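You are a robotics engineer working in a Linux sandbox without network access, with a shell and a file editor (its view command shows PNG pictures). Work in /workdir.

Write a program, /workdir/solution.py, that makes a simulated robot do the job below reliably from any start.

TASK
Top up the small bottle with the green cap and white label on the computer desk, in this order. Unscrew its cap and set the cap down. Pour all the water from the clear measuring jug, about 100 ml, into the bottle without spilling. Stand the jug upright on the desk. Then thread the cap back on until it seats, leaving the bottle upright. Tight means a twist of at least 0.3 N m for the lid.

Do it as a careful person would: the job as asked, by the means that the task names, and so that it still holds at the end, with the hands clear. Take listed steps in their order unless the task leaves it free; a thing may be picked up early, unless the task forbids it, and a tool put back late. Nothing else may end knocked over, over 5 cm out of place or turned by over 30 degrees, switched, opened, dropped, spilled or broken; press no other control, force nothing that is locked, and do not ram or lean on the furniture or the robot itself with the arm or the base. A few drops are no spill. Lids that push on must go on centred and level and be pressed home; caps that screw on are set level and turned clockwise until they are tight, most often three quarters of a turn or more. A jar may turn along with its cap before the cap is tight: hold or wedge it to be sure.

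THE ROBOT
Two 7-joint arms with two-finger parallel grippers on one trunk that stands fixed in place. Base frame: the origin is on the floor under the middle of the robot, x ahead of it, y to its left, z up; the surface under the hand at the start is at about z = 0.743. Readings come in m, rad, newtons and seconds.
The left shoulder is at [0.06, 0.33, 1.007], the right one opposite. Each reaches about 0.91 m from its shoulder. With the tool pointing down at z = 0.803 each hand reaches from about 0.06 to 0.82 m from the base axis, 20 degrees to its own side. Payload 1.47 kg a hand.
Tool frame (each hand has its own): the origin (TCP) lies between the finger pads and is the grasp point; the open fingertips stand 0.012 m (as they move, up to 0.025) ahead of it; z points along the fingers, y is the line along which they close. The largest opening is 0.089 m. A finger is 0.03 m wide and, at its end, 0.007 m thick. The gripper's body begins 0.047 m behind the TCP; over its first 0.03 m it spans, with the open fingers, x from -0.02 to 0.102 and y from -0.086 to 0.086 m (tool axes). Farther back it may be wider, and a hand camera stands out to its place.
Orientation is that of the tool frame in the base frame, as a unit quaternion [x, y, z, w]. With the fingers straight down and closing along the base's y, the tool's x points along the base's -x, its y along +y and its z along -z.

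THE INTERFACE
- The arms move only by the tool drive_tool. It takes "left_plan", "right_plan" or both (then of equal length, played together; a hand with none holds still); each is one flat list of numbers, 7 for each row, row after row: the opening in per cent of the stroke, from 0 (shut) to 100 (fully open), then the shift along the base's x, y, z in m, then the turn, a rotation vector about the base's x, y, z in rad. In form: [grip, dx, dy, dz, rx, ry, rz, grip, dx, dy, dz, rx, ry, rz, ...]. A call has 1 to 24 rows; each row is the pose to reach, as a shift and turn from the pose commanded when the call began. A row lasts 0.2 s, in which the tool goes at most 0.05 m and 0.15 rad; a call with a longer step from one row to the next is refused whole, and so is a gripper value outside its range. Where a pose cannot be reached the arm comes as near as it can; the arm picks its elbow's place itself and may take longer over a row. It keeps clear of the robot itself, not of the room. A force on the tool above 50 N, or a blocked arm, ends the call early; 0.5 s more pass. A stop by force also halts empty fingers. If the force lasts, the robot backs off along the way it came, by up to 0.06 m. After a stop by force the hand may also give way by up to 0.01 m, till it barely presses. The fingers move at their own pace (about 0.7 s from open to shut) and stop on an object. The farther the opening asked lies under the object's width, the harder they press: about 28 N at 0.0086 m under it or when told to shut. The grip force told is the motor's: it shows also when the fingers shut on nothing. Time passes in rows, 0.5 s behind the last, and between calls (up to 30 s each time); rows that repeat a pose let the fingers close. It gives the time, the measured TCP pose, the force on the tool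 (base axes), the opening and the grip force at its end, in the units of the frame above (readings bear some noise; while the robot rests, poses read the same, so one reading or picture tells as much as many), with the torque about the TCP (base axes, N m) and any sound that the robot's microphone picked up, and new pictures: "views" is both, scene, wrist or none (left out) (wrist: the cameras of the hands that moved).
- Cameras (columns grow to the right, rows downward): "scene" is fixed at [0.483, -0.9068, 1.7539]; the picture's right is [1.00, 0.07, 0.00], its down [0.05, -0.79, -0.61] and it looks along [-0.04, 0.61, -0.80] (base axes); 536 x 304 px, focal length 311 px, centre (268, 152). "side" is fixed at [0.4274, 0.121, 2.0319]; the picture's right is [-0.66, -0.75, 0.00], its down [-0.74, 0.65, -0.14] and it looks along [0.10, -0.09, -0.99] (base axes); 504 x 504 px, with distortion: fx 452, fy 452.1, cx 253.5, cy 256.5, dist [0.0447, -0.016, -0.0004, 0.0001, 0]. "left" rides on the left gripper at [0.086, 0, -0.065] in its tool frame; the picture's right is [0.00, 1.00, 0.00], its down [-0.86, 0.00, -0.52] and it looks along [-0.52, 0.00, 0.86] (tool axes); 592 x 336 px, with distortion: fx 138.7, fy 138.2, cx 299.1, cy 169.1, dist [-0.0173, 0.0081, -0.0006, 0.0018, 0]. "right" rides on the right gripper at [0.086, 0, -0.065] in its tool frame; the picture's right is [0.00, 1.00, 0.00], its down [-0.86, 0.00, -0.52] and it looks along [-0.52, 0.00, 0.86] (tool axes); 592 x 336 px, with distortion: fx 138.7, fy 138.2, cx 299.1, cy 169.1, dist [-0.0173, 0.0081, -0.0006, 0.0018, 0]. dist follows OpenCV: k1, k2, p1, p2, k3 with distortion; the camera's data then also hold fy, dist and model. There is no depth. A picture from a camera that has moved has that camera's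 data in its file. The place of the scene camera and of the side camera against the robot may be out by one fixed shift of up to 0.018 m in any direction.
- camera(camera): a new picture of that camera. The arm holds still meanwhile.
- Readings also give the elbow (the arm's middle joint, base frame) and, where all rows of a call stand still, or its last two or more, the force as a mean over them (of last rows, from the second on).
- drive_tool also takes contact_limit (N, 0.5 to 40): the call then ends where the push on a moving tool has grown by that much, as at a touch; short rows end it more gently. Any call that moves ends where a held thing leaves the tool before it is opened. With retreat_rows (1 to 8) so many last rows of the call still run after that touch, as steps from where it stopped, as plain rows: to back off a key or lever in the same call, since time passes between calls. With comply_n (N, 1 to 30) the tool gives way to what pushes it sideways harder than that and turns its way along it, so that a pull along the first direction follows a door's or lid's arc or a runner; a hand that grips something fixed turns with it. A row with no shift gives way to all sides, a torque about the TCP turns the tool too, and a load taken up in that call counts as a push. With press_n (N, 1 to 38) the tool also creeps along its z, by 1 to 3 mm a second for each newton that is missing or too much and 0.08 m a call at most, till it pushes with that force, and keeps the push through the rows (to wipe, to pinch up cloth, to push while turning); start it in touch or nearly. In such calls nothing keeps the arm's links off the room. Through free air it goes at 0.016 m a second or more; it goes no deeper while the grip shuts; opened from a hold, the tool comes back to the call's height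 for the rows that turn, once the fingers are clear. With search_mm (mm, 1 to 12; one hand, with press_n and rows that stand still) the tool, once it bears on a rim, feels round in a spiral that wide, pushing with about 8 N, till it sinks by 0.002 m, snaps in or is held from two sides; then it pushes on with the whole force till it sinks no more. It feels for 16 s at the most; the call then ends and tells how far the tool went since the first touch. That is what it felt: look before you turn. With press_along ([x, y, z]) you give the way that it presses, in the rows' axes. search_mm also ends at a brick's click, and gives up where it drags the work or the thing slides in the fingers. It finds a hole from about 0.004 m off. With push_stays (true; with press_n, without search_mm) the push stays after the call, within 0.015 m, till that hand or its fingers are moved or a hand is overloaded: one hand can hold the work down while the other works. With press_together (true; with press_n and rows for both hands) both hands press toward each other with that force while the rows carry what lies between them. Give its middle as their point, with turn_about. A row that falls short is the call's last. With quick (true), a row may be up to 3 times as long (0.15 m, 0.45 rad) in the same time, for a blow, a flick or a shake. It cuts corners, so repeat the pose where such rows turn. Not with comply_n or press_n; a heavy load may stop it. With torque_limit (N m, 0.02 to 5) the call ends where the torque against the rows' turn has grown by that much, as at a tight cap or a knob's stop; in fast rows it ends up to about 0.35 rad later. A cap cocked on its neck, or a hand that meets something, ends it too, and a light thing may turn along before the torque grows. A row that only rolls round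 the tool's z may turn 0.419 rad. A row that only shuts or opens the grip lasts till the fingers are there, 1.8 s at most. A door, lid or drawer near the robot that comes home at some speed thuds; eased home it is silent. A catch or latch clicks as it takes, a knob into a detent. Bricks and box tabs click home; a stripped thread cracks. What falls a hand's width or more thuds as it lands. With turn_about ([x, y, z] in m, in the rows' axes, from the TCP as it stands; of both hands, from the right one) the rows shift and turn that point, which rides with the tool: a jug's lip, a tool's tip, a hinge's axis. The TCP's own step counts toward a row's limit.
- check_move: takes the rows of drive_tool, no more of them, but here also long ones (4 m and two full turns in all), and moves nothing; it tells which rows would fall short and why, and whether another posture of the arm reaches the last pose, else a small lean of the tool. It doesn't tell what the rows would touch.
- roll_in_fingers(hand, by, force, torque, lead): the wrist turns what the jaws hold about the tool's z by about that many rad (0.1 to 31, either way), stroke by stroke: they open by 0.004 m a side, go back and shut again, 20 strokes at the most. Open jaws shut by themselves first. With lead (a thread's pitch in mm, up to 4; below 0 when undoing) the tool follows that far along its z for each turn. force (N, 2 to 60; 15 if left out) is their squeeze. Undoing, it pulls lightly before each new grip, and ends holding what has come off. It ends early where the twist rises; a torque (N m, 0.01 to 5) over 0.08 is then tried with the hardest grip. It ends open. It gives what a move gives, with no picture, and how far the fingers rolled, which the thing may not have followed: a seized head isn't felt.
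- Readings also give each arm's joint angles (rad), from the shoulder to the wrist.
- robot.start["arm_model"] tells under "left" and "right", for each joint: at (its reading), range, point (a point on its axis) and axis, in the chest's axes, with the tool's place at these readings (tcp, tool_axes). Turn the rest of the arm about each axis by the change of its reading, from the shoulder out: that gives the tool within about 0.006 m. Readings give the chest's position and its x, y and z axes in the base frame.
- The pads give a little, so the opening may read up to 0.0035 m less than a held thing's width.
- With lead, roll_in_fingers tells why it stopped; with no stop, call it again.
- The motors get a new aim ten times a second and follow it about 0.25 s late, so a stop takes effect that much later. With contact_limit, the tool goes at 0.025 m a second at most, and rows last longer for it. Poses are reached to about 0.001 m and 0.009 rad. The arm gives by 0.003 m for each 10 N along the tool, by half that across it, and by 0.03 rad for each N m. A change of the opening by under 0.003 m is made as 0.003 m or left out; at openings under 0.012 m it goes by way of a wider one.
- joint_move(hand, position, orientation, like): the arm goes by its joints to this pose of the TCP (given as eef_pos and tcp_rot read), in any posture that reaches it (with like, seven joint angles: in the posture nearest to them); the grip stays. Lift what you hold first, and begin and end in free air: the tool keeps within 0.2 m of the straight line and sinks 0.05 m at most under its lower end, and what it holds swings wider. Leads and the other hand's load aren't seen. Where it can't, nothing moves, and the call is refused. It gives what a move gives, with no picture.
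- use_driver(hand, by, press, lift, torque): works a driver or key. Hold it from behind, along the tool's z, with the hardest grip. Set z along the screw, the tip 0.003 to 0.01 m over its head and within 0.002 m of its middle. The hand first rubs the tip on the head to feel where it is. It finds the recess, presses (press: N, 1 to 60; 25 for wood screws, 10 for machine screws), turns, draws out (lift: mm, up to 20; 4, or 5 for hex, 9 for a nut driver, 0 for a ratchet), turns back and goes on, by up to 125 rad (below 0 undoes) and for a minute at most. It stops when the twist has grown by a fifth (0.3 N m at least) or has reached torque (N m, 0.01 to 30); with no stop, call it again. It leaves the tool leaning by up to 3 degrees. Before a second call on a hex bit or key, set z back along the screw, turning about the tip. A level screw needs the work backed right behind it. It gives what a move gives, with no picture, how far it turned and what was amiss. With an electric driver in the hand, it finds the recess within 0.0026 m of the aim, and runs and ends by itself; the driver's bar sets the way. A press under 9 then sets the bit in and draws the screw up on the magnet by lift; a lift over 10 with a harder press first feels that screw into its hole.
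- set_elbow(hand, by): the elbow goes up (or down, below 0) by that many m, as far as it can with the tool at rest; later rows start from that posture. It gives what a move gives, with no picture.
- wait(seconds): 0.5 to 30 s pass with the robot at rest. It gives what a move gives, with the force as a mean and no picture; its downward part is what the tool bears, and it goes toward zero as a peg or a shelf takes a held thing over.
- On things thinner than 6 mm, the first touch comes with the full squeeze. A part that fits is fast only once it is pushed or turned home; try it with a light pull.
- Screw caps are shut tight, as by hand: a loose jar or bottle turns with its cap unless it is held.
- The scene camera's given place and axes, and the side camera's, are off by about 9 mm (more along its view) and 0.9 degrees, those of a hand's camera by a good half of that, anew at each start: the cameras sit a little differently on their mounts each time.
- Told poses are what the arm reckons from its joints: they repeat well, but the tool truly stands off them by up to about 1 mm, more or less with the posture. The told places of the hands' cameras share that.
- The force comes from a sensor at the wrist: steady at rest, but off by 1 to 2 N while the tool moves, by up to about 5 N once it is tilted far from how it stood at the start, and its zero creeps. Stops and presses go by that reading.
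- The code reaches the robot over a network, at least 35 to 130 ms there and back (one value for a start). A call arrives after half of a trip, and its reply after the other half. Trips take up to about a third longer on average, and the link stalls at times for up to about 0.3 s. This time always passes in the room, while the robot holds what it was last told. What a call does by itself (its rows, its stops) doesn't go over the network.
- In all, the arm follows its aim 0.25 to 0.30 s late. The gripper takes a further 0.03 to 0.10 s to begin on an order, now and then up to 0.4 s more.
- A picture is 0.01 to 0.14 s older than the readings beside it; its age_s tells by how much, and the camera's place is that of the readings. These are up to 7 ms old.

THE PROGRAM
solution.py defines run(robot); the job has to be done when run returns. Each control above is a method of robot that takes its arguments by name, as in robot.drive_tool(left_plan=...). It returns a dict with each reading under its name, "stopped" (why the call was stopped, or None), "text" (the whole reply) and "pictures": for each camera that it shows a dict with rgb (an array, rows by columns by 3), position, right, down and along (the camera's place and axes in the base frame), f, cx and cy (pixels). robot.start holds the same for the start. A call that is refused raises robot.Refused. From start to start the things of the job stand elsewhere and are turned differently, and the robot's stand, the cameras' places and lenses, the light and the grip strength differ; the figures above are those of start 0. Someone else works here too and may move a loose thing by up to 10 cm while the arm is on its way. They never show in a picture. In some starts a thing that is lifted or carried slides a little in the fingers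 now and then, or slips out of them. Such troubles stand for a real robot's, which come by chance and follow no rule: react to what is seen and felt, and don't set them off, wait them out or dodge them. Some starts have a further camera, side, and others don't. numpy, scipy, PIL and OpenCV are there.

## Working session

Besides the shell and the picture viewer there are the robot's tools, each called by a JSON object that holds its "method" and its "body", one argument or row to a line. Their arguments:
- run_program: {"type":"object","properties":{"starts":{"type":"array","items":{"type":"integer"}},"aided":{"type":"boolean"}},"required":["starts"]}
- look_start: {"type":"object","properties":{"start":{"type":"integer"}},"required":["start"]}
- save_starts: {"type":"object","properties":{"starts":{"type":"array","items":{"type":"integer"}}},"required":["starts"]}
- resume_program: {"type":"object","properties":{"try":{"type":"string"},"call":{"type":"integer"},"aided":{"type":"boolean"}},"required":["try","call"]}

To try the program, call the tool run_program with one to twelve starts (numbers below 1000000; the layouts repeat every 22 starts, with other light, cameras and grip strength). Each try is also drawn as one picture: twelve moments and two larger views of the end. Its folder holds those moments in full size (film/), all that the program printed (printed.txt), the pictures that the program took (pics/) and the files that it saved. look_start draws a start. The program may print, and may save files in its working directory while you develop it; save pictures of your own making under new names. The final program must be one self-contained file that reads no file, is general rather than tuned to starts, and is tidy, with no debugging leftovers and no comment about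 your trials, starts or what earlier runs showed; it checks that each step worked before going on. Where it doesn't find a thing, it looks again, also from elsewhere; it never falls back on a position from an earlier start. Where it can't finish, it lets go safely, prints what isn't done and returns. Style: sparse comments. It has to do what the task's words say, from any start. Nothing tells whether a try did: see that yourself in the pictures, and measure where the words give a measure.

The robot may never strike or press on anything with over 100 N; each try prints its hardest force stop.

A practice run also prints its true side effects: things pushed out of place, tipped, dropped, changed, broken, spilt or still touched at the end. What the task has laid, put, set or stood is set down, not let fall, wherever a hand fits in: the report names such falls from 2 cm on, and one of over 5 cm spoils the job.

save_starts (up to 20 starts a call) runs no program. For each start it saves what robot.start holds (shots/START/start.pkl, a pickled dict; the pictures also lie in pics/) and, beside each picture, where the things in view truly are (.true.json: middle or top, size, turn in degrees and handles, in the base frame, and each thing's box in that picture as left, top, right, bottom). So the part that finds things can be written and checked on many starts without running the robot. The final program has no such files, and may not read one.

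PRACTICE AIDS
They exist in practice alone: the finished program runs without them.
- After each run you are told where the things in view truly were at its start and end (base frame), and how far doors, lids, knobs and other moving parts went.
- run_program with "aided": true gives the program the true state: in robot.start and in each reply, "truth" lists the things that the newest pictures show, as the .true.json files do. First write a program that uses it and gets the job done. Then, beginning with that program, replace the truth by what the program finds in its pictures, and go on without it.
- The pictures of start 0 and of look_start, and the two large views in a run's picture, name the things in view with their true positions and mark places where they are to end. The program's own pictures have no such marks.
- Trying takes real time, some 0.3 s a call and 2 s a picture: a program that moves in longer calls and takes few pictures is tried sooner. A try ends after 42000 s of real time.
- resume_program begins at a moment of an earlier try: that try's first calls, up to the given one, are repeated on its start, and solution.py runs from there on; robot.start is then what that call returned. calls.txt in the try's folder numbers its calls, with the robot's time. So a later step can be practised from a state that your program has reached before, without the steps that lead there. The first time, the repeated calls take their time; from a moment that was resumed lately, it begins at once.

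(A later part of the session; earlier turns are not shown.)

View /workdir/view/a.png

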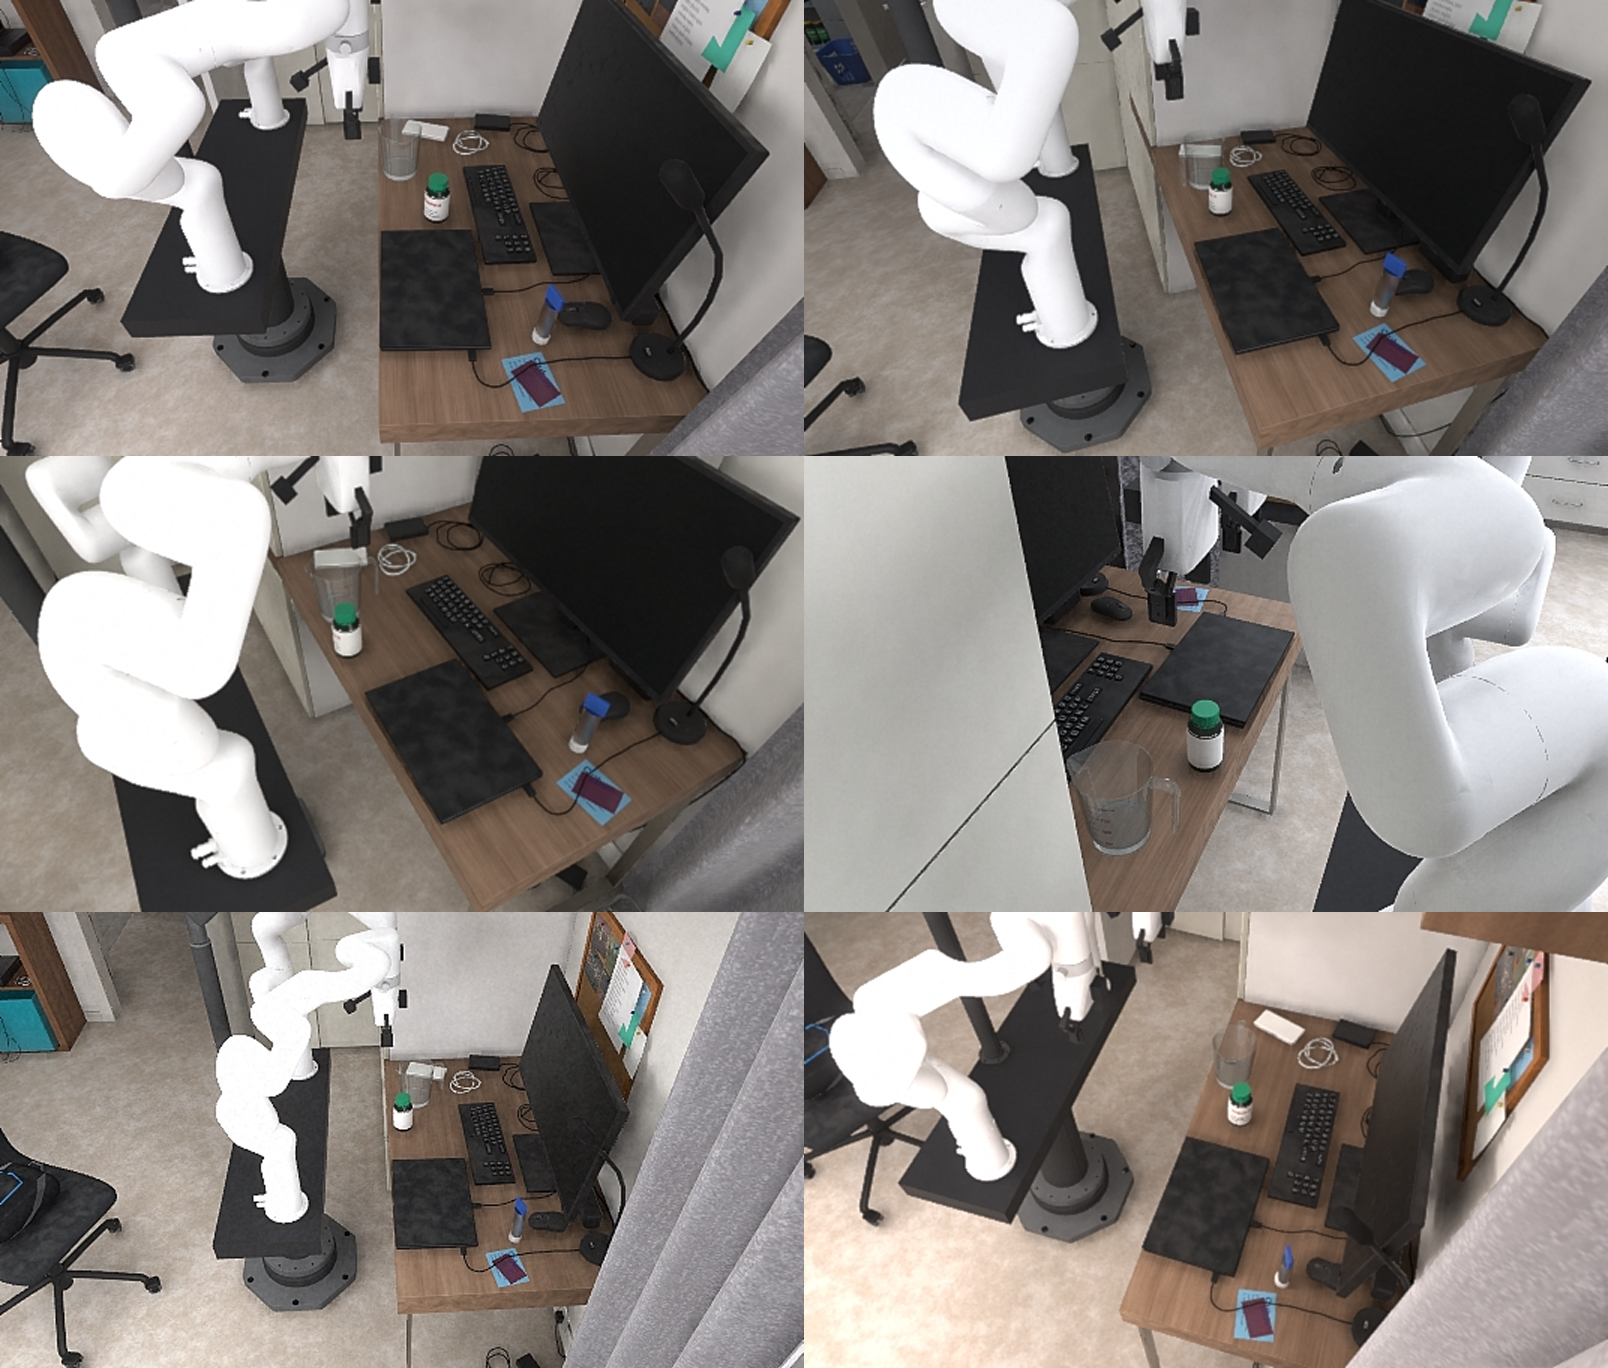

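```bash
cd /workdir; mkdir -p dev; cat > dev/base.py <<'E'
import numpy as np, cv2, pickle, time
from scipy.spatial.transform import Rotation as Rot
np.set_printoptions(precision=4, suppress=True, linewidth=200)
UP = np.array([0., 0., 1.])
STROKE = 0.089
def heading(a): return np.array([np.cos(a), np.sin(a), 0.])
def rot(v): return Rot.from_rotvec(v).as_matrix()
def rotvec(R): return Rot.from_matrix(R).as_rotvec()
def down(a):
    x = heading(a); z = -UP
    return np.column_stack([x, np.cross(z, x), z])
def level(a, dip=0.):
    z = heading(a) * np.cos(dip) - UP * np.sin(dip); x = UP * np.cos(dip) + heading(a) * np.sin(dip)
    return np.column_stack([x, np.cross(z, x), z])
class Arms:
    def __init__(s, robot):
        s.robot = robot; s.last = robot.start; s.aim = {}; s.grip = {}; s.log = []
        for h in ('left', 'right'):
            s.aim[h] = s.pose(h); s.grip[h] = 100. if s.last[h + '_grasp_force'] < 5 else 0.
    def pose(s, h): return np.array(s.last[h + '_eef_pos']), Rot.from_quat(s.last[h + '_tcp_rot']).as_matrix()
    def show(s, tag, h):
        r = s.last; p, R = s.pose(h)
        print(tag, h, 't', r['time_s'], 'p', p, 'err', (p - s.aim[h][0]) * 1000, np.degrees(rotvec(R @ s.aim[h][1].T)), 'F', r[h + '_contact_force'], 'M', r[h + '_moment'], 'w', r[h + '_width'], r[h + '_grasp_force'], 'q', r[h + '_joint angles'], 'el', r[h + '_elbow'], 'STOP' if r['stopped'] else '', r['stopped'] or '')
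    def play(s, h, poses, grip=None, **kw):
        if grip is not None: s.grip[h] = grip
        for k in range(0, len(poses), 24):
            part = poses[k:k + 24]; p0, R0 = s.aim[h]
            plan = [float(v) for p, R in part for v in (s.grip[h], *(p - p0), *rotvec(R @ R0.T))]
            s.last = s.robot.drive_tool(**{h + '_plan': plan}, **kw)
            if s.last['stopped']:
                s.aim[h] = s.pose(h); return False
            s.aim[h] = part[-1]
        return True
    def move(s, h, p=None, R=None, step=0.035, turn=0.12, **kw):
        p0, R0 = s.aim[h]; p = p0 if p is None else np.array(p, float); R = R0 if R is None else R
        w = rotvec(R @ R0.T); n = int(max(np.linalg.norm(p - p0) / step, np.linalg.norm(w) / turn)) + 1
        return s.play(h, [(p0 + (p - p0) * t, rot(w * t) @ R0) for t in np.arange(1, n + 1) / n], **kw)
    def jaws(s, h, grip): return s.play(h, [s.aim[h]] * 2, grip)
    def snap(s, c, tag=''):
        r = s.robot.camera(camera=c)
        s.log.append(dict(tag=tag, cam=c, pic=r['pictures'][c], truth=r.get('truth'), last={k: v for k, v in s.last.items() if k != 'pictures'}))
        return r
    def dump(s): pickle.dump(s.log, open('log.pkl', 'wb'))
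def truth(r): return {t['name']: t for t in r['truth']}
E
cat > dev/e1.py <<'E'
def run(robot):
    A = Arms(robot); T = truth(robot.start)
    b = np.array(T['vitamin bottle']['centre']); j = np.array(T['measuring jug']['centre'])
    print(robot.start['truth'])
    try:
        for dx, dy, z in [(0.086, 0, 1.05), (0.086, 0, 0.95), (0.0, 0, 0.95)]:
            A.move('left', [j[0] + dx, j[1] + dy, z]); A.show('look', 'left'); r = A.snap('left')
        print(A.last['text']); print(r.keys()); print(r['text'])
        A.move('left', [0.35, 0.2, 1.15])
        a = np.radians(55)
        A.move('right', b - heading(a) * 0.09 + UP * 0.2, level(a)); A.show('lvl', 'right'); A.snap('right'); A.snap('scene')
        A.move('right', b - heading(a) * 0.07 + UP * 0.06); A.show('lvl', 'right'); A.snap('right')
        A.move('right', b - heading(a) * 0.07, contact_limit=8); A.show('lvl', 'right'); A.snap('right'); A.snap('scene')
        print(A.last['text'])
        A.move('right', b, contact_limit=8); A.show('lvl', 'right'); A.snap('right')
        A.jaws('right', 0); A.show('shut', 'right'); A.snap('right'); A.snap('scene'); A.snap('side'); A.snap('left')
        print(A.last['text'])
        print(robot.check_move(left_plan=[100, 0.1, 0, -0.1, 0, 0, 0, 100, 0.9, 0, -0.1, 0, 0, 0]))
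    finally:
        A.dump()
E
cat dev/base.py dev/e1.py > solution.py
```

```text
(no output)
```

{"method": "run_program", "body": {
  "starts": [0],
  "aided": true
}}

```text
start 0: the program ran to its end; ended at 24 s after 23 calls; force stops 0; side effects: vitamins is still touched; picture: runs/003_start0/film.png
truly, at the start (base frame, m): vitamin bottle middle [0.419, -0.005, 0.804], turned -114.0 degrees; measuring jug middle [0.485, 0.133, 0.815], turned 12.0 degrees; desk top top [0.67, -0.14, 0.743], turned 0.0 degrees; lid middle [0.419, -0.005, 0.859], turned -114.0 degrees; power bank middle [0.52, 0.28, 0.75], turned 70.0 degrees
truly, at the end (base frame, m): vitamin bottle middle [0.421, -0.006, 0.805], turned -114.0 degrees; measuring jug middle [0.485, 0.133, 0.815], turned 12.0 degrees; desk top top [0.67, -0.14, 0.743], turned 0.0 degrees; lid middle [0.421, -0.006, 0.86], turned -114.0 degrees; computer space key middle [0.635, -0.026, 0.76], slid to -0.0 (shut 0.0, open 0.003); computer c key middle [0.658, 0.007, 0.76], slid to -0.0 (shut 0.0, open 0.003); computer v key middle [0.658, -0.013, 0.76], slid to -0.0 (shut 0.0, open 0.003); computer x key middle [0.658, 0.027, 0.76], slid to -0.0 (shut 0.0, open 0.003); computer b key middle [0.659, -0.033, 0.76], slid to -0.0 (shut 0.0, open 0.003); computer z key middle [0.657, 0.047, 0.76], slid to -0.0 (shut 0.0, open 0.003); computer n key middle [0.659, -0.053, 0.76], slid to -0.0 (shut 0.0, open 0.003); computer m key middle [0.66, -0.073, 0.76], slid to -0.0 (shut 0.0, open 0.003); computer f key middle [0.679, -0.007, 0.76], slid to -0.0 (shut 0.0, open 0.003); computer d key middle [0.679, 0.013, 0.76], slid to -0.0 (shut 0.0, open 0.003); computer g key middle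 [0.68, -0.027, 0.76], slid to -0.0 (shut 0.0, open 0.003); computer s key middle [0.679, 0.033, 0.76], slid to -0.0 (shut 0.0, open 0.003)
truly, parts that move: computer z key slides from 0 (shut) to 3 (open) mm: -0 at the start, -0 to -0 on the way, -0 at the end; computer a key slides from 0 (shut) to 3 (open) mm: -0 at the start, -0 to -0 on the way, -0 at the end; computer x key slides from 0 (shut) to 3 (open) mm: -0 at the start, -0 to -0 on the way, -0 at the end; computer s key slides from 0 (shut) to 3 (open) mm: -0 at the start, -0 to -0 on the way, -0 at the end; computer q key slides from 0 (shut) to 3 (open) mm: -0 at the start, -0 to -0 on the way, -0 at the end; computer c key slides from 0 (shut) to 3 (open) mm: -0 at the start, -0 to -0 on the way, -0 at the end; computer w key slides from 0 (shut) to 3 (open) mm: -0 at the start, -0 to -0 on the way, -0 at the end; computer d key slides from 0 (shut) to 3 (open) mm: -0 at the start, -0 to -0 on the way, -0 at the end
tilt': 0, 'foot_top_z': [0.743, 0.888], 'handles': [[0.564, 0.151, 0.823]]}, {'name': 'desk top', 'top': [0.67, -0.14, 0.743], 'size': [0.58, 0.98], 'yaw': 0.0}, {'name': 'lid', 'centre': [0.421, -0.006, 0.86], 'size': [0.046, 0.046, 0.02], 'yaw': -114.0, 'tilt': 0, 'foot_top_z': [0.849, 0.87]}, {'name': 'computer space key', 'centre': [0.635, -0.026, 0.76], 'handles': [[0.635, -0.026, 0.763]], 'moves': 'slides', 'axis': [0.0, 0.0, -1.0], 'now': -0.0, 'shut_open': [0.0, 0.003]}, {'name': 'computer c key', 'centre': [0.658, 0.007, 0.76], 'handles': [[0.658, 0.007, 0.763]], 'moves': 'slides', 'axis': [0.0, 0.0, -1.0], 'now': -0.0, 'shut_open': [0.0, 0.003]}, {'name': 'computer v key', 'centre': [0.658, -0.013, 0.76], 'handles': [[0.658, -0.013, 0.763]], 'moves': 'slides', 'axis': [0.0, 0.0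, -1.0], 'now': -0.0, 'shut_open': [0.0, 0.003]}, {'name': 'computer x key', 'centre': [0.658, 0.027, 0.76], 'handles': [[0.658, 0.027, 0.763]], 'moves': 'slides', 'axis': [0.0, 0.0, -1.0], 'now': -0.0, 'shut_open': [0.0, 0.003]}, {'name': 'computer b key', 'centre': [0.659, -0.033, 0.76], 'handles': [[0.659, -0.033, 0.763]], 'moves': 'slides', 'axis': [0.0, 0.0, -1.0], 'now': -0.0, 'shut_open': [0.0, 0.003]}, {'name': 'computer z key', 'centre': [0.657, 0.047, 0.76], 'handles': [[0.657, 0.047, 0.763]], 'moves': 'slides', 'axis': [0.0, 0.0, -1.0], 'now': -0.0, 'shut_open': [0.0, 0.003]}, {'name': 'computer n key', 'centre': [0.659, -0.053, 0.76], 'handles': [[0.659, -0.053, 0.763]], 'moves': 'slides', 'axis': [0.0, 0.0, -1.0], 'now': -0.0, 'shut_open': [0.0, 0.003]}, {'name': 'computer m key', 'centre': [0.66, -0.073, 0.76], 'handles': [[0.66, -0.073, 0.763]], 'moves': 'slides', 'axis': [0.0, 0.0, -1.0], 'now': -0.0, 'shut_open': [0.0, 0.003]}, {'name': 'computer f key', 'centre': [0.679, -0.007, 0.76], 'handles': [[0.679, -0.007, 0.763]], 'moves': 'slides', 'axis': [0.0, 0.0, -1.0], 'now': -0.0, 'shut_open': [0.0, 0.003]}, {'name': 'computer d key', 'centre': [0.679, 0.013, 0.76], 'handles': [[0.679, 0.013, 0.763]], 'moves': 'slides', 'axis': [0.0, 0.0, -1.0], 'now': -0.0, 'shut_open': [0.0, 0.003]}, {'name': 'computer g key', 'centre': [0.68, -0.027, 0.76], 'handles': [[0.68, -0.027, 0.763]], 'moves': 'slides', 'axis': [0.0, 0.0, -1.0], 'now': -0.0, 'shut_open': [0.0, 0.003]}, {'name': 'computer s key', 'centre': [0.679, 0.033, 0.76], 'handles': [[0.679, 0.033, 0.763]], 'moves': 'slides', 'axis': [0.0, 0.0, -1.0], 'now': -0.0, 'shut_open': [0.0, 0.003]}], 'pictures': {}}
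```

```bash
cd /workdir; ls runs runs/003_start0 runs/003_start0/pics; cut -c1-420 runs/003_start0/printed.txt; cut -c1-200 runs/003_start0/calls.txt | head
```

```text
runs:
003_start0

runs/003_start0:
calls.txt
film
film.png
log.pkl
pics
printed.txt
solution.py

runs/003_start0/pics:
000_left.json
000_left.png
000_right.json
000_right.png
000_scene.json
000_scene.png
000_side.json
000_side.png
002_left.json
002_left.png
004_left.json
004_left.png
007_left.json
007_left.png
011_right.json
011_right.png
012_scene.json
012_scene.png
014_right.json
014_right.png
017_right.json
017_right.png
018_scene.json
018_scene.png
020_right.json
020_right.png
022_right.json
022_right.png
023_scene.json
023_scene.png
024_side.json
024_side.png
025_left.json
025_left.png
[{'name': 'vitamin bottle', 'centre': [0.419, -0.005, 0.804], 'size': [0.062, 0.062, 0.123], 'yaw': -114.0, 'tilt': 0, 'foot_top_z': [0.743, 0.866]}, {'name': 'measuring jug', 'centre': [0.485, 0.133, 0.815], 'size': [0.173, 0.12, 0.145], 'yaw': 12.0, 'tilt': 0, 'foot_top_z': [0.743, 0.888], 'handles': [[0.564, 0.151, 0.823]]}, {'name': 'desk top', 'top': [0.67, -0.14, 0.743], 'size': [0.58, 0.98], 'yaw': 0.0}, {'nam
look left t 2.8 p [0.5703 0.1331 1.0504] err [-0.7  0.1  0.4] [0. 0. 0.] F [0.2, -0.2, -0.2] M [0.03, 0.02, -0.02] w 0.0888 0.0 q [0.93, 0.293, -0.675, 1.501, 0.183, 1.412, -2.896] el [0.16, 0.2511, 1.2759]  
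look left t 4.9 p [0.5715 0.1332 0.9505] err [0.5 0.2 0.5] [0. 0. 0.] F [0.3, 0.2, -0.2] M [-0.05, 0.06, -0.02] w 0.0888 0.1 q [0.955, 0.339, -0.677, 1.738, 0.23, 1.145, -2.93] el [0.1649, 0.238, 1.27]  
look left t 6.2 p [0.4848 0.1323 0.9495] err [-0.2 -0.7 -0.5] [ 0.     -0.1146  0.    ] F [0.4, -0.1, -0.2] M [0.01, 0.07, -0.02] w 0.0888 0.1 q [1.087, 0.017, -0.654, 2.079, 0.01, 1.047, -2.714] el [0.1101, 0.3039, 1.299]  
time_s: 6.2
left_eef_pos: [0.4848, 0.1323, 0.9495]
left_tcp_rot: [0.0, 1.0, 0.0, 0.001]
left_contact_force: [0.4, -0.1, -0.2]
left_moment: [0.01, 0.07, -0.02]
left_width: 0.0888
left_grasp_force: 0.1
left_joint angles: [1.087, 0.017, -0.654, 2.079, 0.01, 1.047, -2.714]
left_elbow: [0.1101, 0.3039, 1.299]
right_eef_pos: [0.3533, -0.1685, 1.1706]
right_tcp_rot: [-0.001, 1.0, -0.002, -0.001]
right_contact_force: [0.2, 0.0, 0.0]
right_moment: [0.01, 0.03, 0.01]
right_width: 0.0888
right_grasp_force: 0.0
right_joint angles: [1.222, -0.494, -0.48, 1.847, -0.225, 1.738, -2.389]
right_elbow: [0.0491, -0.4301, 1.287]
left joints allow a turn about the tool's z of: [0.349, -5.76]
chest position: [0.0001, -0.0001, 1.0068]
chest axes: [[1.0, 0.0, 0.0], [0.0, 1.0, 0.0], [0.0, 0.0, 1.0]]
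dict_keys(['stopped', 'text', 'taken', 'truth', 'pictures'])
taken
lvl right t 13.3 p [ 0.366  -0.0785  1.0034] err [-1.3781  0.2237 -0.6   ] [0.0315 0.2904 0.268 ] F [0.0, 0.0, 0.9] M [-0.15, 0.07, -0.02] w 0.0888 0.1 q [1.958, -1.969, -1.466, 3.126, 0.358, -1.028, -2.04] el [0.2111, -0.562, 0.8981]  
lvl right t 16.2 p [ 0.3781 -0.0619  0.8634] err [-0.7496  0.4406 -0.6   ] [-0.      0.      0.0869] F [0.1, 0.5, 0.7] M [-0.14, 0.06, -0.05] w 0.0888 0.1 q [2.26, -1.552, -2.368, 2.845, -0.888, -1.101, -1.312] el [0.275, -0.5329, 0.975]  
lvl right t 18.9 p [ 0.3786 -0.0623  0.8234] err [-0.2496  0.0406 19.4   ] [-0.0404  0.2529 -0.0224] F [0.3, 0.3, 0.6] M [-0.13, 0.06, -0.01] w 0.0888 0.2 q [2.588, -1.429, -2.548, 2.688, -0.993, -1.37, -1.049] el [0.3271, -0.461, 1.0051]  
time_s: 18.9
left_eef_pos: [0.3501, 0.1995, 1.1501]
left_tcp_rot: [0.0, 1.0, 0.0, 0.0]
left_contact_force: [0.0, 0.2, -0.1]
left_moment: [-0.03, -0.01, -0.01]
left_width: 0.0888
left_grasp_force: 0.0
left_joint angles: [1.08, -0.567, -0.428, 1.969, -0.227, 1.693, -2.456]
left_elbow: [0.024, 0.4439, 1.2799]
right_eef_pos: [0.3786, -0.0623, 0.8234]
right_tcp_rot: [0.629, 0.326, 0.626, -0.327]
right_contact_force: [0.3, 0.3, 0.6]
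right_moment: [-0.13, 0.06, -0.01]
right_width: 0.0888
right_grasp_force: 0.2
right_joint angles: [2.588, -1.429, -2.548, 2.688, -0.993, -1.37, -1.049]
right_elbow: [0.3271, -0.461, 1.0051]
right hand out of reach, approached as far as the arm can: row 2 (row 2: the arm would meet the robot's body; short by 0.019 m and 0.0 rad)
right joints allow a turn about the tool's z of: [0.0, -2.269]
chest position: [0.0001, -0.0001, 1.0068]
chest axes: [[1.0, 0.0, 0.0], [0.0, 1.0, 0.0], [0.0, 0.0, 1.0]]
lvl right t 22.5 p [ 0.4188 -0.0053  0.8233] err [-0.2 -0.3 19.3] [ 0.0344  0.1092 -0.0224] F [0.1, 0.3, 0.5] M [-0.1, 0.05, -0.05] w 0.0888 0.2 q [2.59, -1.574, -2.339, 2.546, -0.833, -1.206, -1.145] el [0.3291, -0.451, 0.969]  
shut right t 24.0 p [ 0.4188 -0.0051  0.8234] err [-0.2 -0.1 19.4] [-0.      0.      0.0869] F [0.2, 0.5, 0.5] M [-0.11, 0.04, -0.04] w 0.06 27.6 q [2.59, -1.574, -2.337, 2.546, -0.833, -1.206, -1.145] el [0.3291, -0.451, 0.969]  
time_s: 24.0
left_eef_pos: [0.3501, 0.1995, 1.1501]
left_tcp_rot: [0.0, 1.0, 0.0, 0.0]
left_contact_force: [0.2, 0.1, -0.1]
left_mean force: [0.21, 0.19, 0.0]
left_moment: [-0.01, 0.03, -0.01]
left_width: 0.0888
left_grasp_force: 0.0
left_joint angles: [1.08, -0.567, -0.428, 1.97, -0.227, 1.693, -2.456]
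left_elbow: [0.024, 0.4439, 1.2799]
right_eef_pos: [0.4188, -0.0051, 0.8234]
right_tcp_rot: [0.627, 0.327, 0.627, -0.327]
right_contact_force: [0.2, 0.5, 0.5]
right_mean force: [0.12, 0.33, 0.76]
right_moment: [-0.11, 0.04, -0.04]
right_width: 0.06
right_grasp_force: 27.6
right_joint angles: [2.59, -1.574, -2.337, 2.546, -0.833, -1.206, -1.145]
right_elbow: [0.3291, -0.451, 0.969]
right joints allow a turn about the tool's z of: [4.712, -2.269]
chest position: [0.0001, -0.0001, 1.0068]
chest axes: [[1.0, 0.0, 0.0], [0.0, 1.0, 0.0], [0.0, 0.0, 1.0]]
{'stopped': None, 'text': 'left hand would fall short: row 2 (row 2: the arm is stretched; short by 0.547 m and 0.0 rad; no clear posture reaches the last pose from here)', 'left hand would fall short': 'row 2 (row 2: the arm is stretched; short by 0.547 m and 0.0 rad; no clear posture reaches the last pose from here)', 'truth': [{'name': 'vitamin bottle', 'centre': [0.421, -0.006, 0.805], 'size': [0.062, 0.062, 0.12
1 2.8 s drive_tool
2 2.9 s camera
3 4.9 s drive_tool
4 5.0 s camera
5 6.2 s drive_tool
6 6.2 s camera
7 8.5 s drive_tool
8 13.3 s drive_tool
9 13.4 s camera
10 13.4 s camera
```

View /workdir/runs/003_start0/film.png

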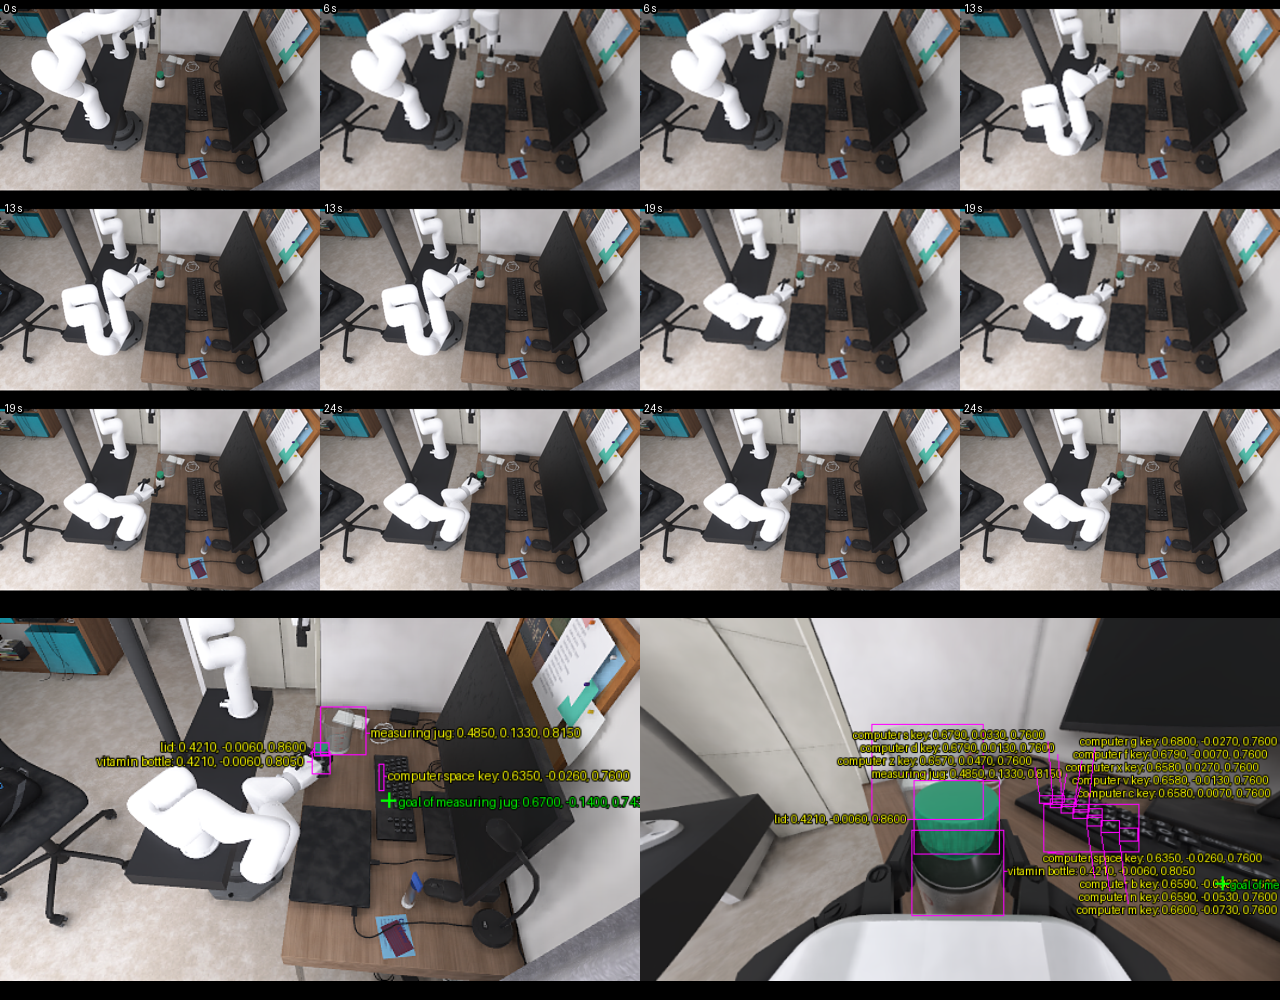

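```bash
cd /workdir; cat > dev/sheet.py <<'E'
import cv2,numpy as np,sys
def sheet(files,out,cols=2,scale=1.4,crop=None):
    ims=[]
    for f in files:
        im=cv2.imread(f) if isinstance(f,str) else f
        if crop: im=im[crop[1]:crop[3],crop[0]:crop[2]]
        im=cv2.resize(im,None,fx=scale,fy=scale,interpolation=cv2.INTER_CUBIC)
        if isinstance(f,str): cv2.putText(im,f.split('/')[-1],(5,15),0,0.5,(0,255,255),1)
        ims.append(im)
    H=max(i.shape[0] for i in ims);W=max(i.shape[1] for i in ims)
    ims=[cv2.copyMakeBorder(i,0,H-i.shape[0],0,W-i.shape[1],0) for i in ims]
    while len(ims)%cols: ims.append(ims[0]*0)
    cv2.imwrite(out,np.vstack([np.hstack(ims[k:k+cols]) for k in range(0,len(ims),cols)]))
if __name__=='__main__':
    crop=None if sys.argv[3]=='-' else [int(v) for v in sys.argv[3].split(',')]
    sheet(sys.argv[4:],'/workdir/view/a.png',int(sys.argv[1]),float(sys.argv[2]),crop)
E
cd runs/003_start0/pics; python3 /workdir/dev/sheet.py 2 2 100,30,500,310 002_left.png 004_left.png 007_left.png 011_right.png 014_right.png 022_right.png
```

```text
(no output)
```

View /workdir/view/a.png

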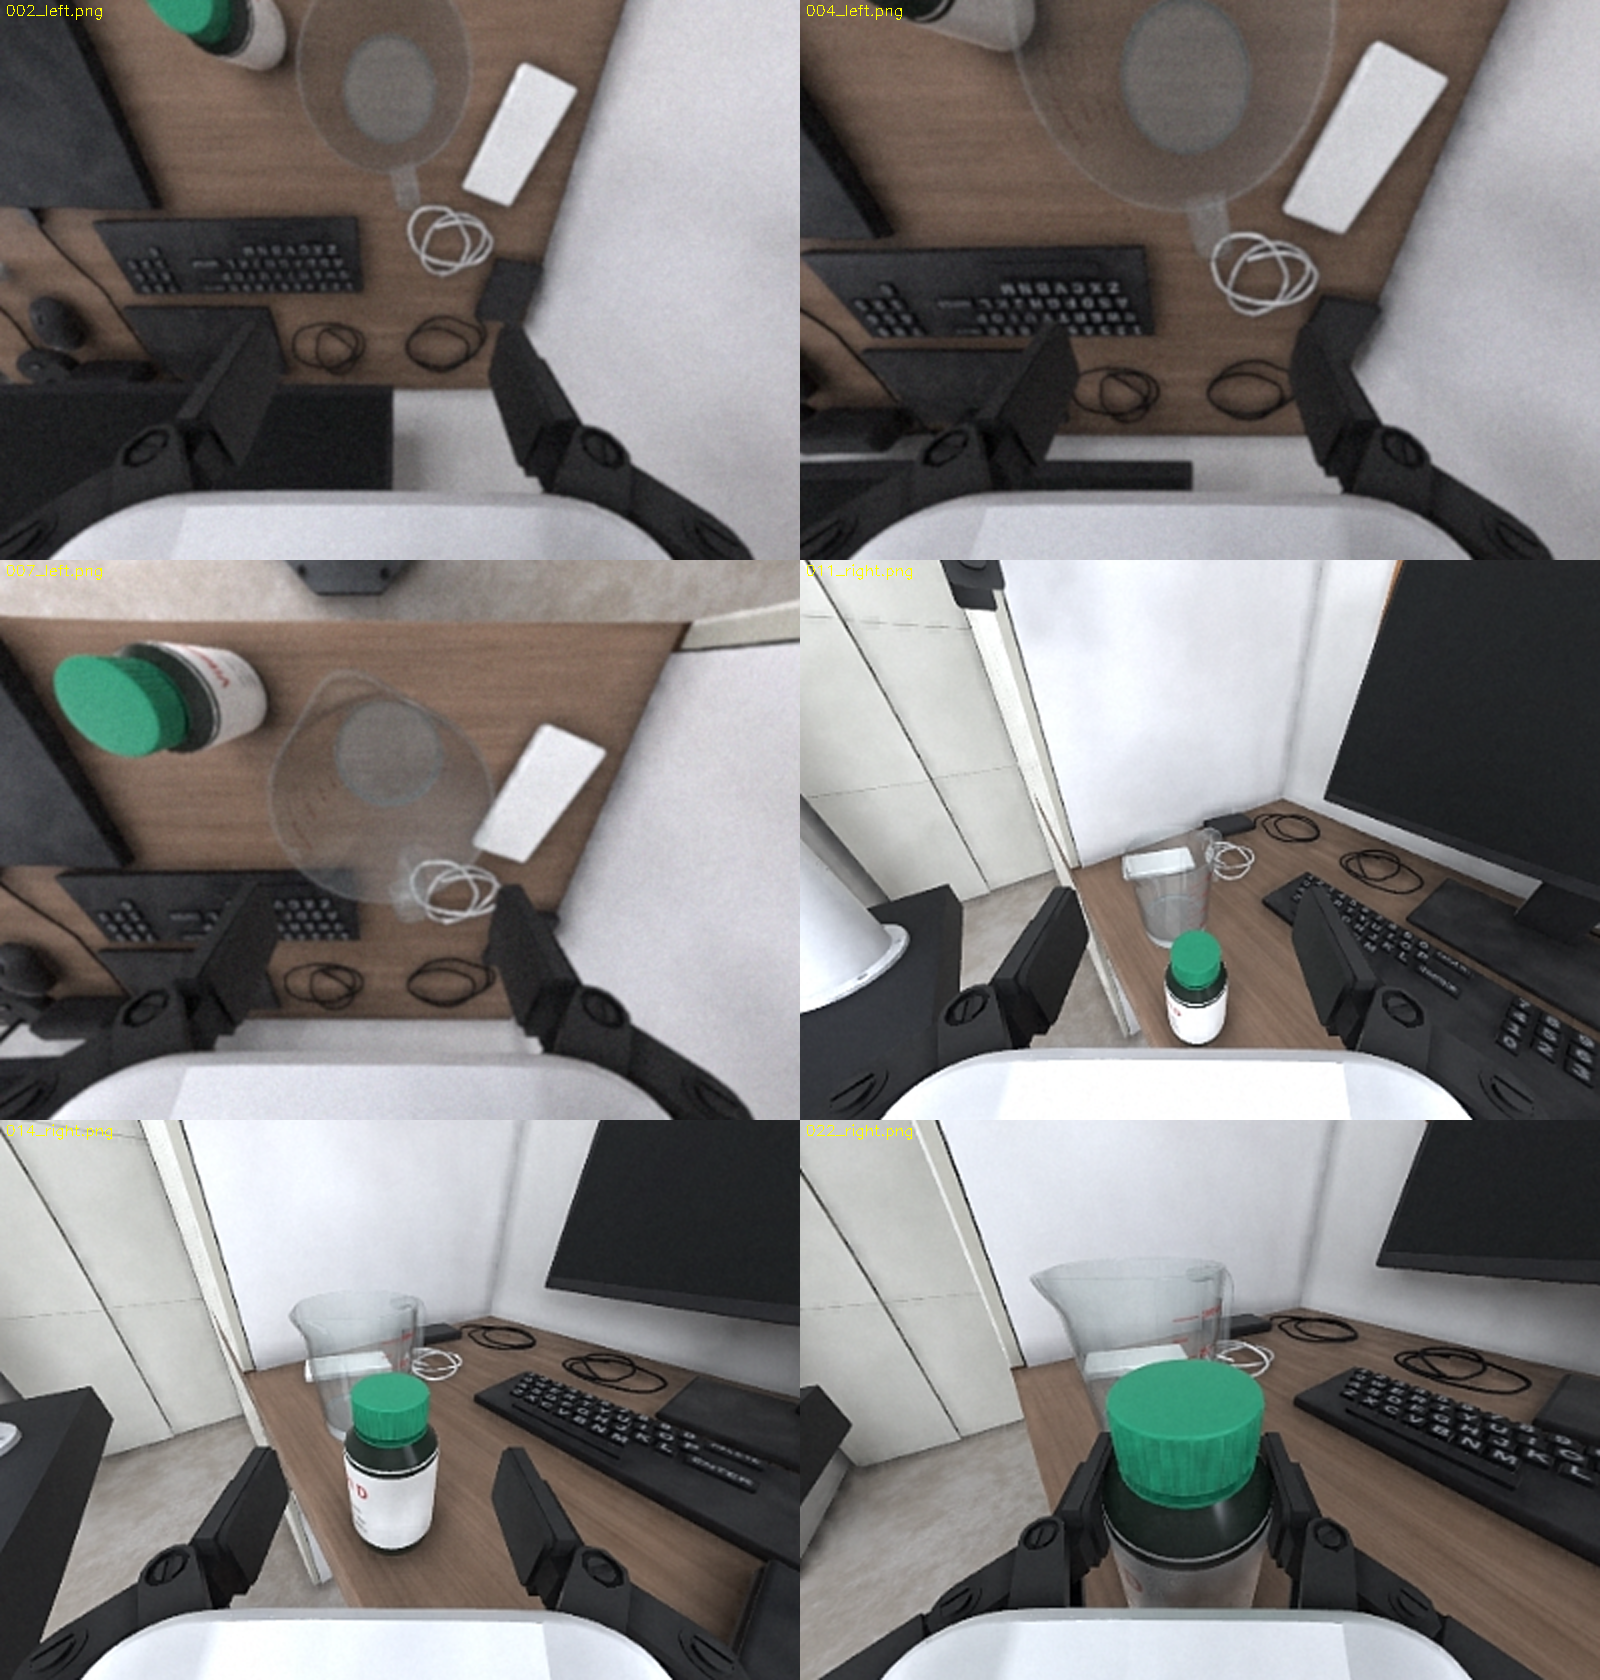

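```bash
cd /workdir; python3 - <<'E'
import cv2,numpy as np,sys,pickle
sys.path.insert(0,'dev')
from sheet import sheet
from base import *
ims=[]
for i in range(8):
  s=pickle.load(open(f'shots/{i}/start.pkl','rb'))
  for c in('left','right'):
    im=cv2.imread(f'shots/{i}/pics/000_{c}.png')
    for x in (240,350): im[::3,x]=(0,255,255)
    for y in (195,277): im[y,::3]=(0,255,255)
    ims.append(im)
    R=Rot.from_quat(s[c+'_tcp_rot']).as_matrix();p=s['pictures'][c]
    print(i,c,R.T@(p['position']-s[c+'_eef_pos']),R.T@p['along'],R.T@p['right'],p['f'],p['fy'],p['cx'],p['cy'],p['dist'])
sheet(ims,'view/a.png',4,1.25,(135,160,455,336))
E
```

```text
0 left [ 0.0869  0.0005 -0.0654] [-0.5172 -0.0004  0.8559] [0.     1.     0.0005] 138.7 138.2 299.1 169.1 [-0.0173  0.0081 -0.0006  0.0018  0.    ]
0 right [ 0.0878  0.0005 -0.0646] [-0.5173 -0.0001  0.8559] [-0.0005  1.     -0.0003] 138.7 138.2 299.1 169.1 [-0.0173  0.0081 -0.0006  0.0018  0.    ]
1 left [ 0.087   0.0005 -0.0658] [-0.5162  0.      0.8564] [-0.0005  1.     -0.0004] 138.7 138.2 299.1 169.1 [-0.0173  0.0081 -0.0006  0.0018  0.    ]
1 right [ 0.0876  0.0004 -0.0646] [-0.5167 -0.      0.8561] [0.001  1.     0.0007] 138.7 138.2 299.1 169.1 [-0.0173  0.0081 -0.0006  0.0018  0.    ]
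2 left [ 0.0869  0.0006 -0.0659] [-0.5155  0.0013  0.8569] [ 0.0009  1.     -0.0009] 138.7 138.2 299.1 169.1 [-0.0173  0.0081 -0.0006  0.0018  0.    ]
2 right [ 0.0875  0.0003 -0.0644] [-0.5152  0.0018  0.857 ] [ 0.0012  1.     -0.0013] 138.7 138.2 299.1 169.1 [-0.0173  0.0081 -0.0006  0.0018  0.    ]
3 left [ 0.0838  0.0005 -0.0605] [-0.5165 -0.0002  0.8563] [0.0005 1.     0.0005] 138.7 138.2 299.1 169.1 [-0.0173  0.0081 -0.0006  0.0018  0.    ]
3 right [ 0.0876  0.0005 -0.0641] [-0.5175 -0.0008  0.8557] [0.0005 1.     0.0012] 138.7 138.2 299.1 169.1 [-0.0173  0.0081 -0.0006  0.0018  0.    ]
4 left [ 0.0869  0.0003 -0.0658] [-0.5173  0.0027  0.8558] [ 0.0033  1.     -0.0011] 138.7 138.2 299.1 169.1 [-0.0173  0.0081 -0.0006  0.0018  0.    ]
4 right [ 0.0875  0.0002 -0.0645] [-0.5167  0.0027  0.8562] [ 0.0034  1.     -0.001 ] 138.7 138.2 299.1 169.1 [-0.0173  0.0081 -0.0006  0.0018  0.    ]
5 left [ 0.0871  0.0006 -0.0658] [-0.5157 -0.0006  0.8568] [-0.0002  1.      0.0006] 138.7 138.2 299.1 169.1 [-0.0173  0.0081 -0.0006  0.0018  0.    ]
5 right [ 0.0872  0.0007 -0.0635] [-0.5148  0.0007  0.8572] [-0.0004  1.     -0.001 ] 138.7 138.2 299.1 169.1 [-0.0173  0.0081 -0.0006  0.0018  0.    ]
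6 left [ 0.0873  0.0005 -0.066 ] [-0.5168  0.0003  0.856 ] [-0.0003  1.     -0.0006] 138.7 138.2 299.1 169.1 [-0.0173  0.0081 -0.0006  0.0018  0.    ]
6 right [ 0.0876  0.0005 -0.0643] [-0.517  0.001  0.856] [ 0.0003  1.     -0.001 ] 138.7 138.2 299.1 169.1 [-0.0173  0.0081 -0.0006  0.0018  0.    ]
7 left [ 0.087   0.0005 -0.0657] [-0.5163 -0.001   0.8564] [-0.0009  1.      0.0007] 138.7 138.2 299.1 169.1 [-0.0173  0.0081 -0.0006  0.0018  0.    ]
7 right [ 0.0877  0.0005 -0.0644] [-0.5161 -0.0009  0.8565] [-0.0012  1.      0.0003] 138.7 138.2 299.1 169.1 [-0.0173  0.0081 -0.0006  0.0018  0.    ]
```

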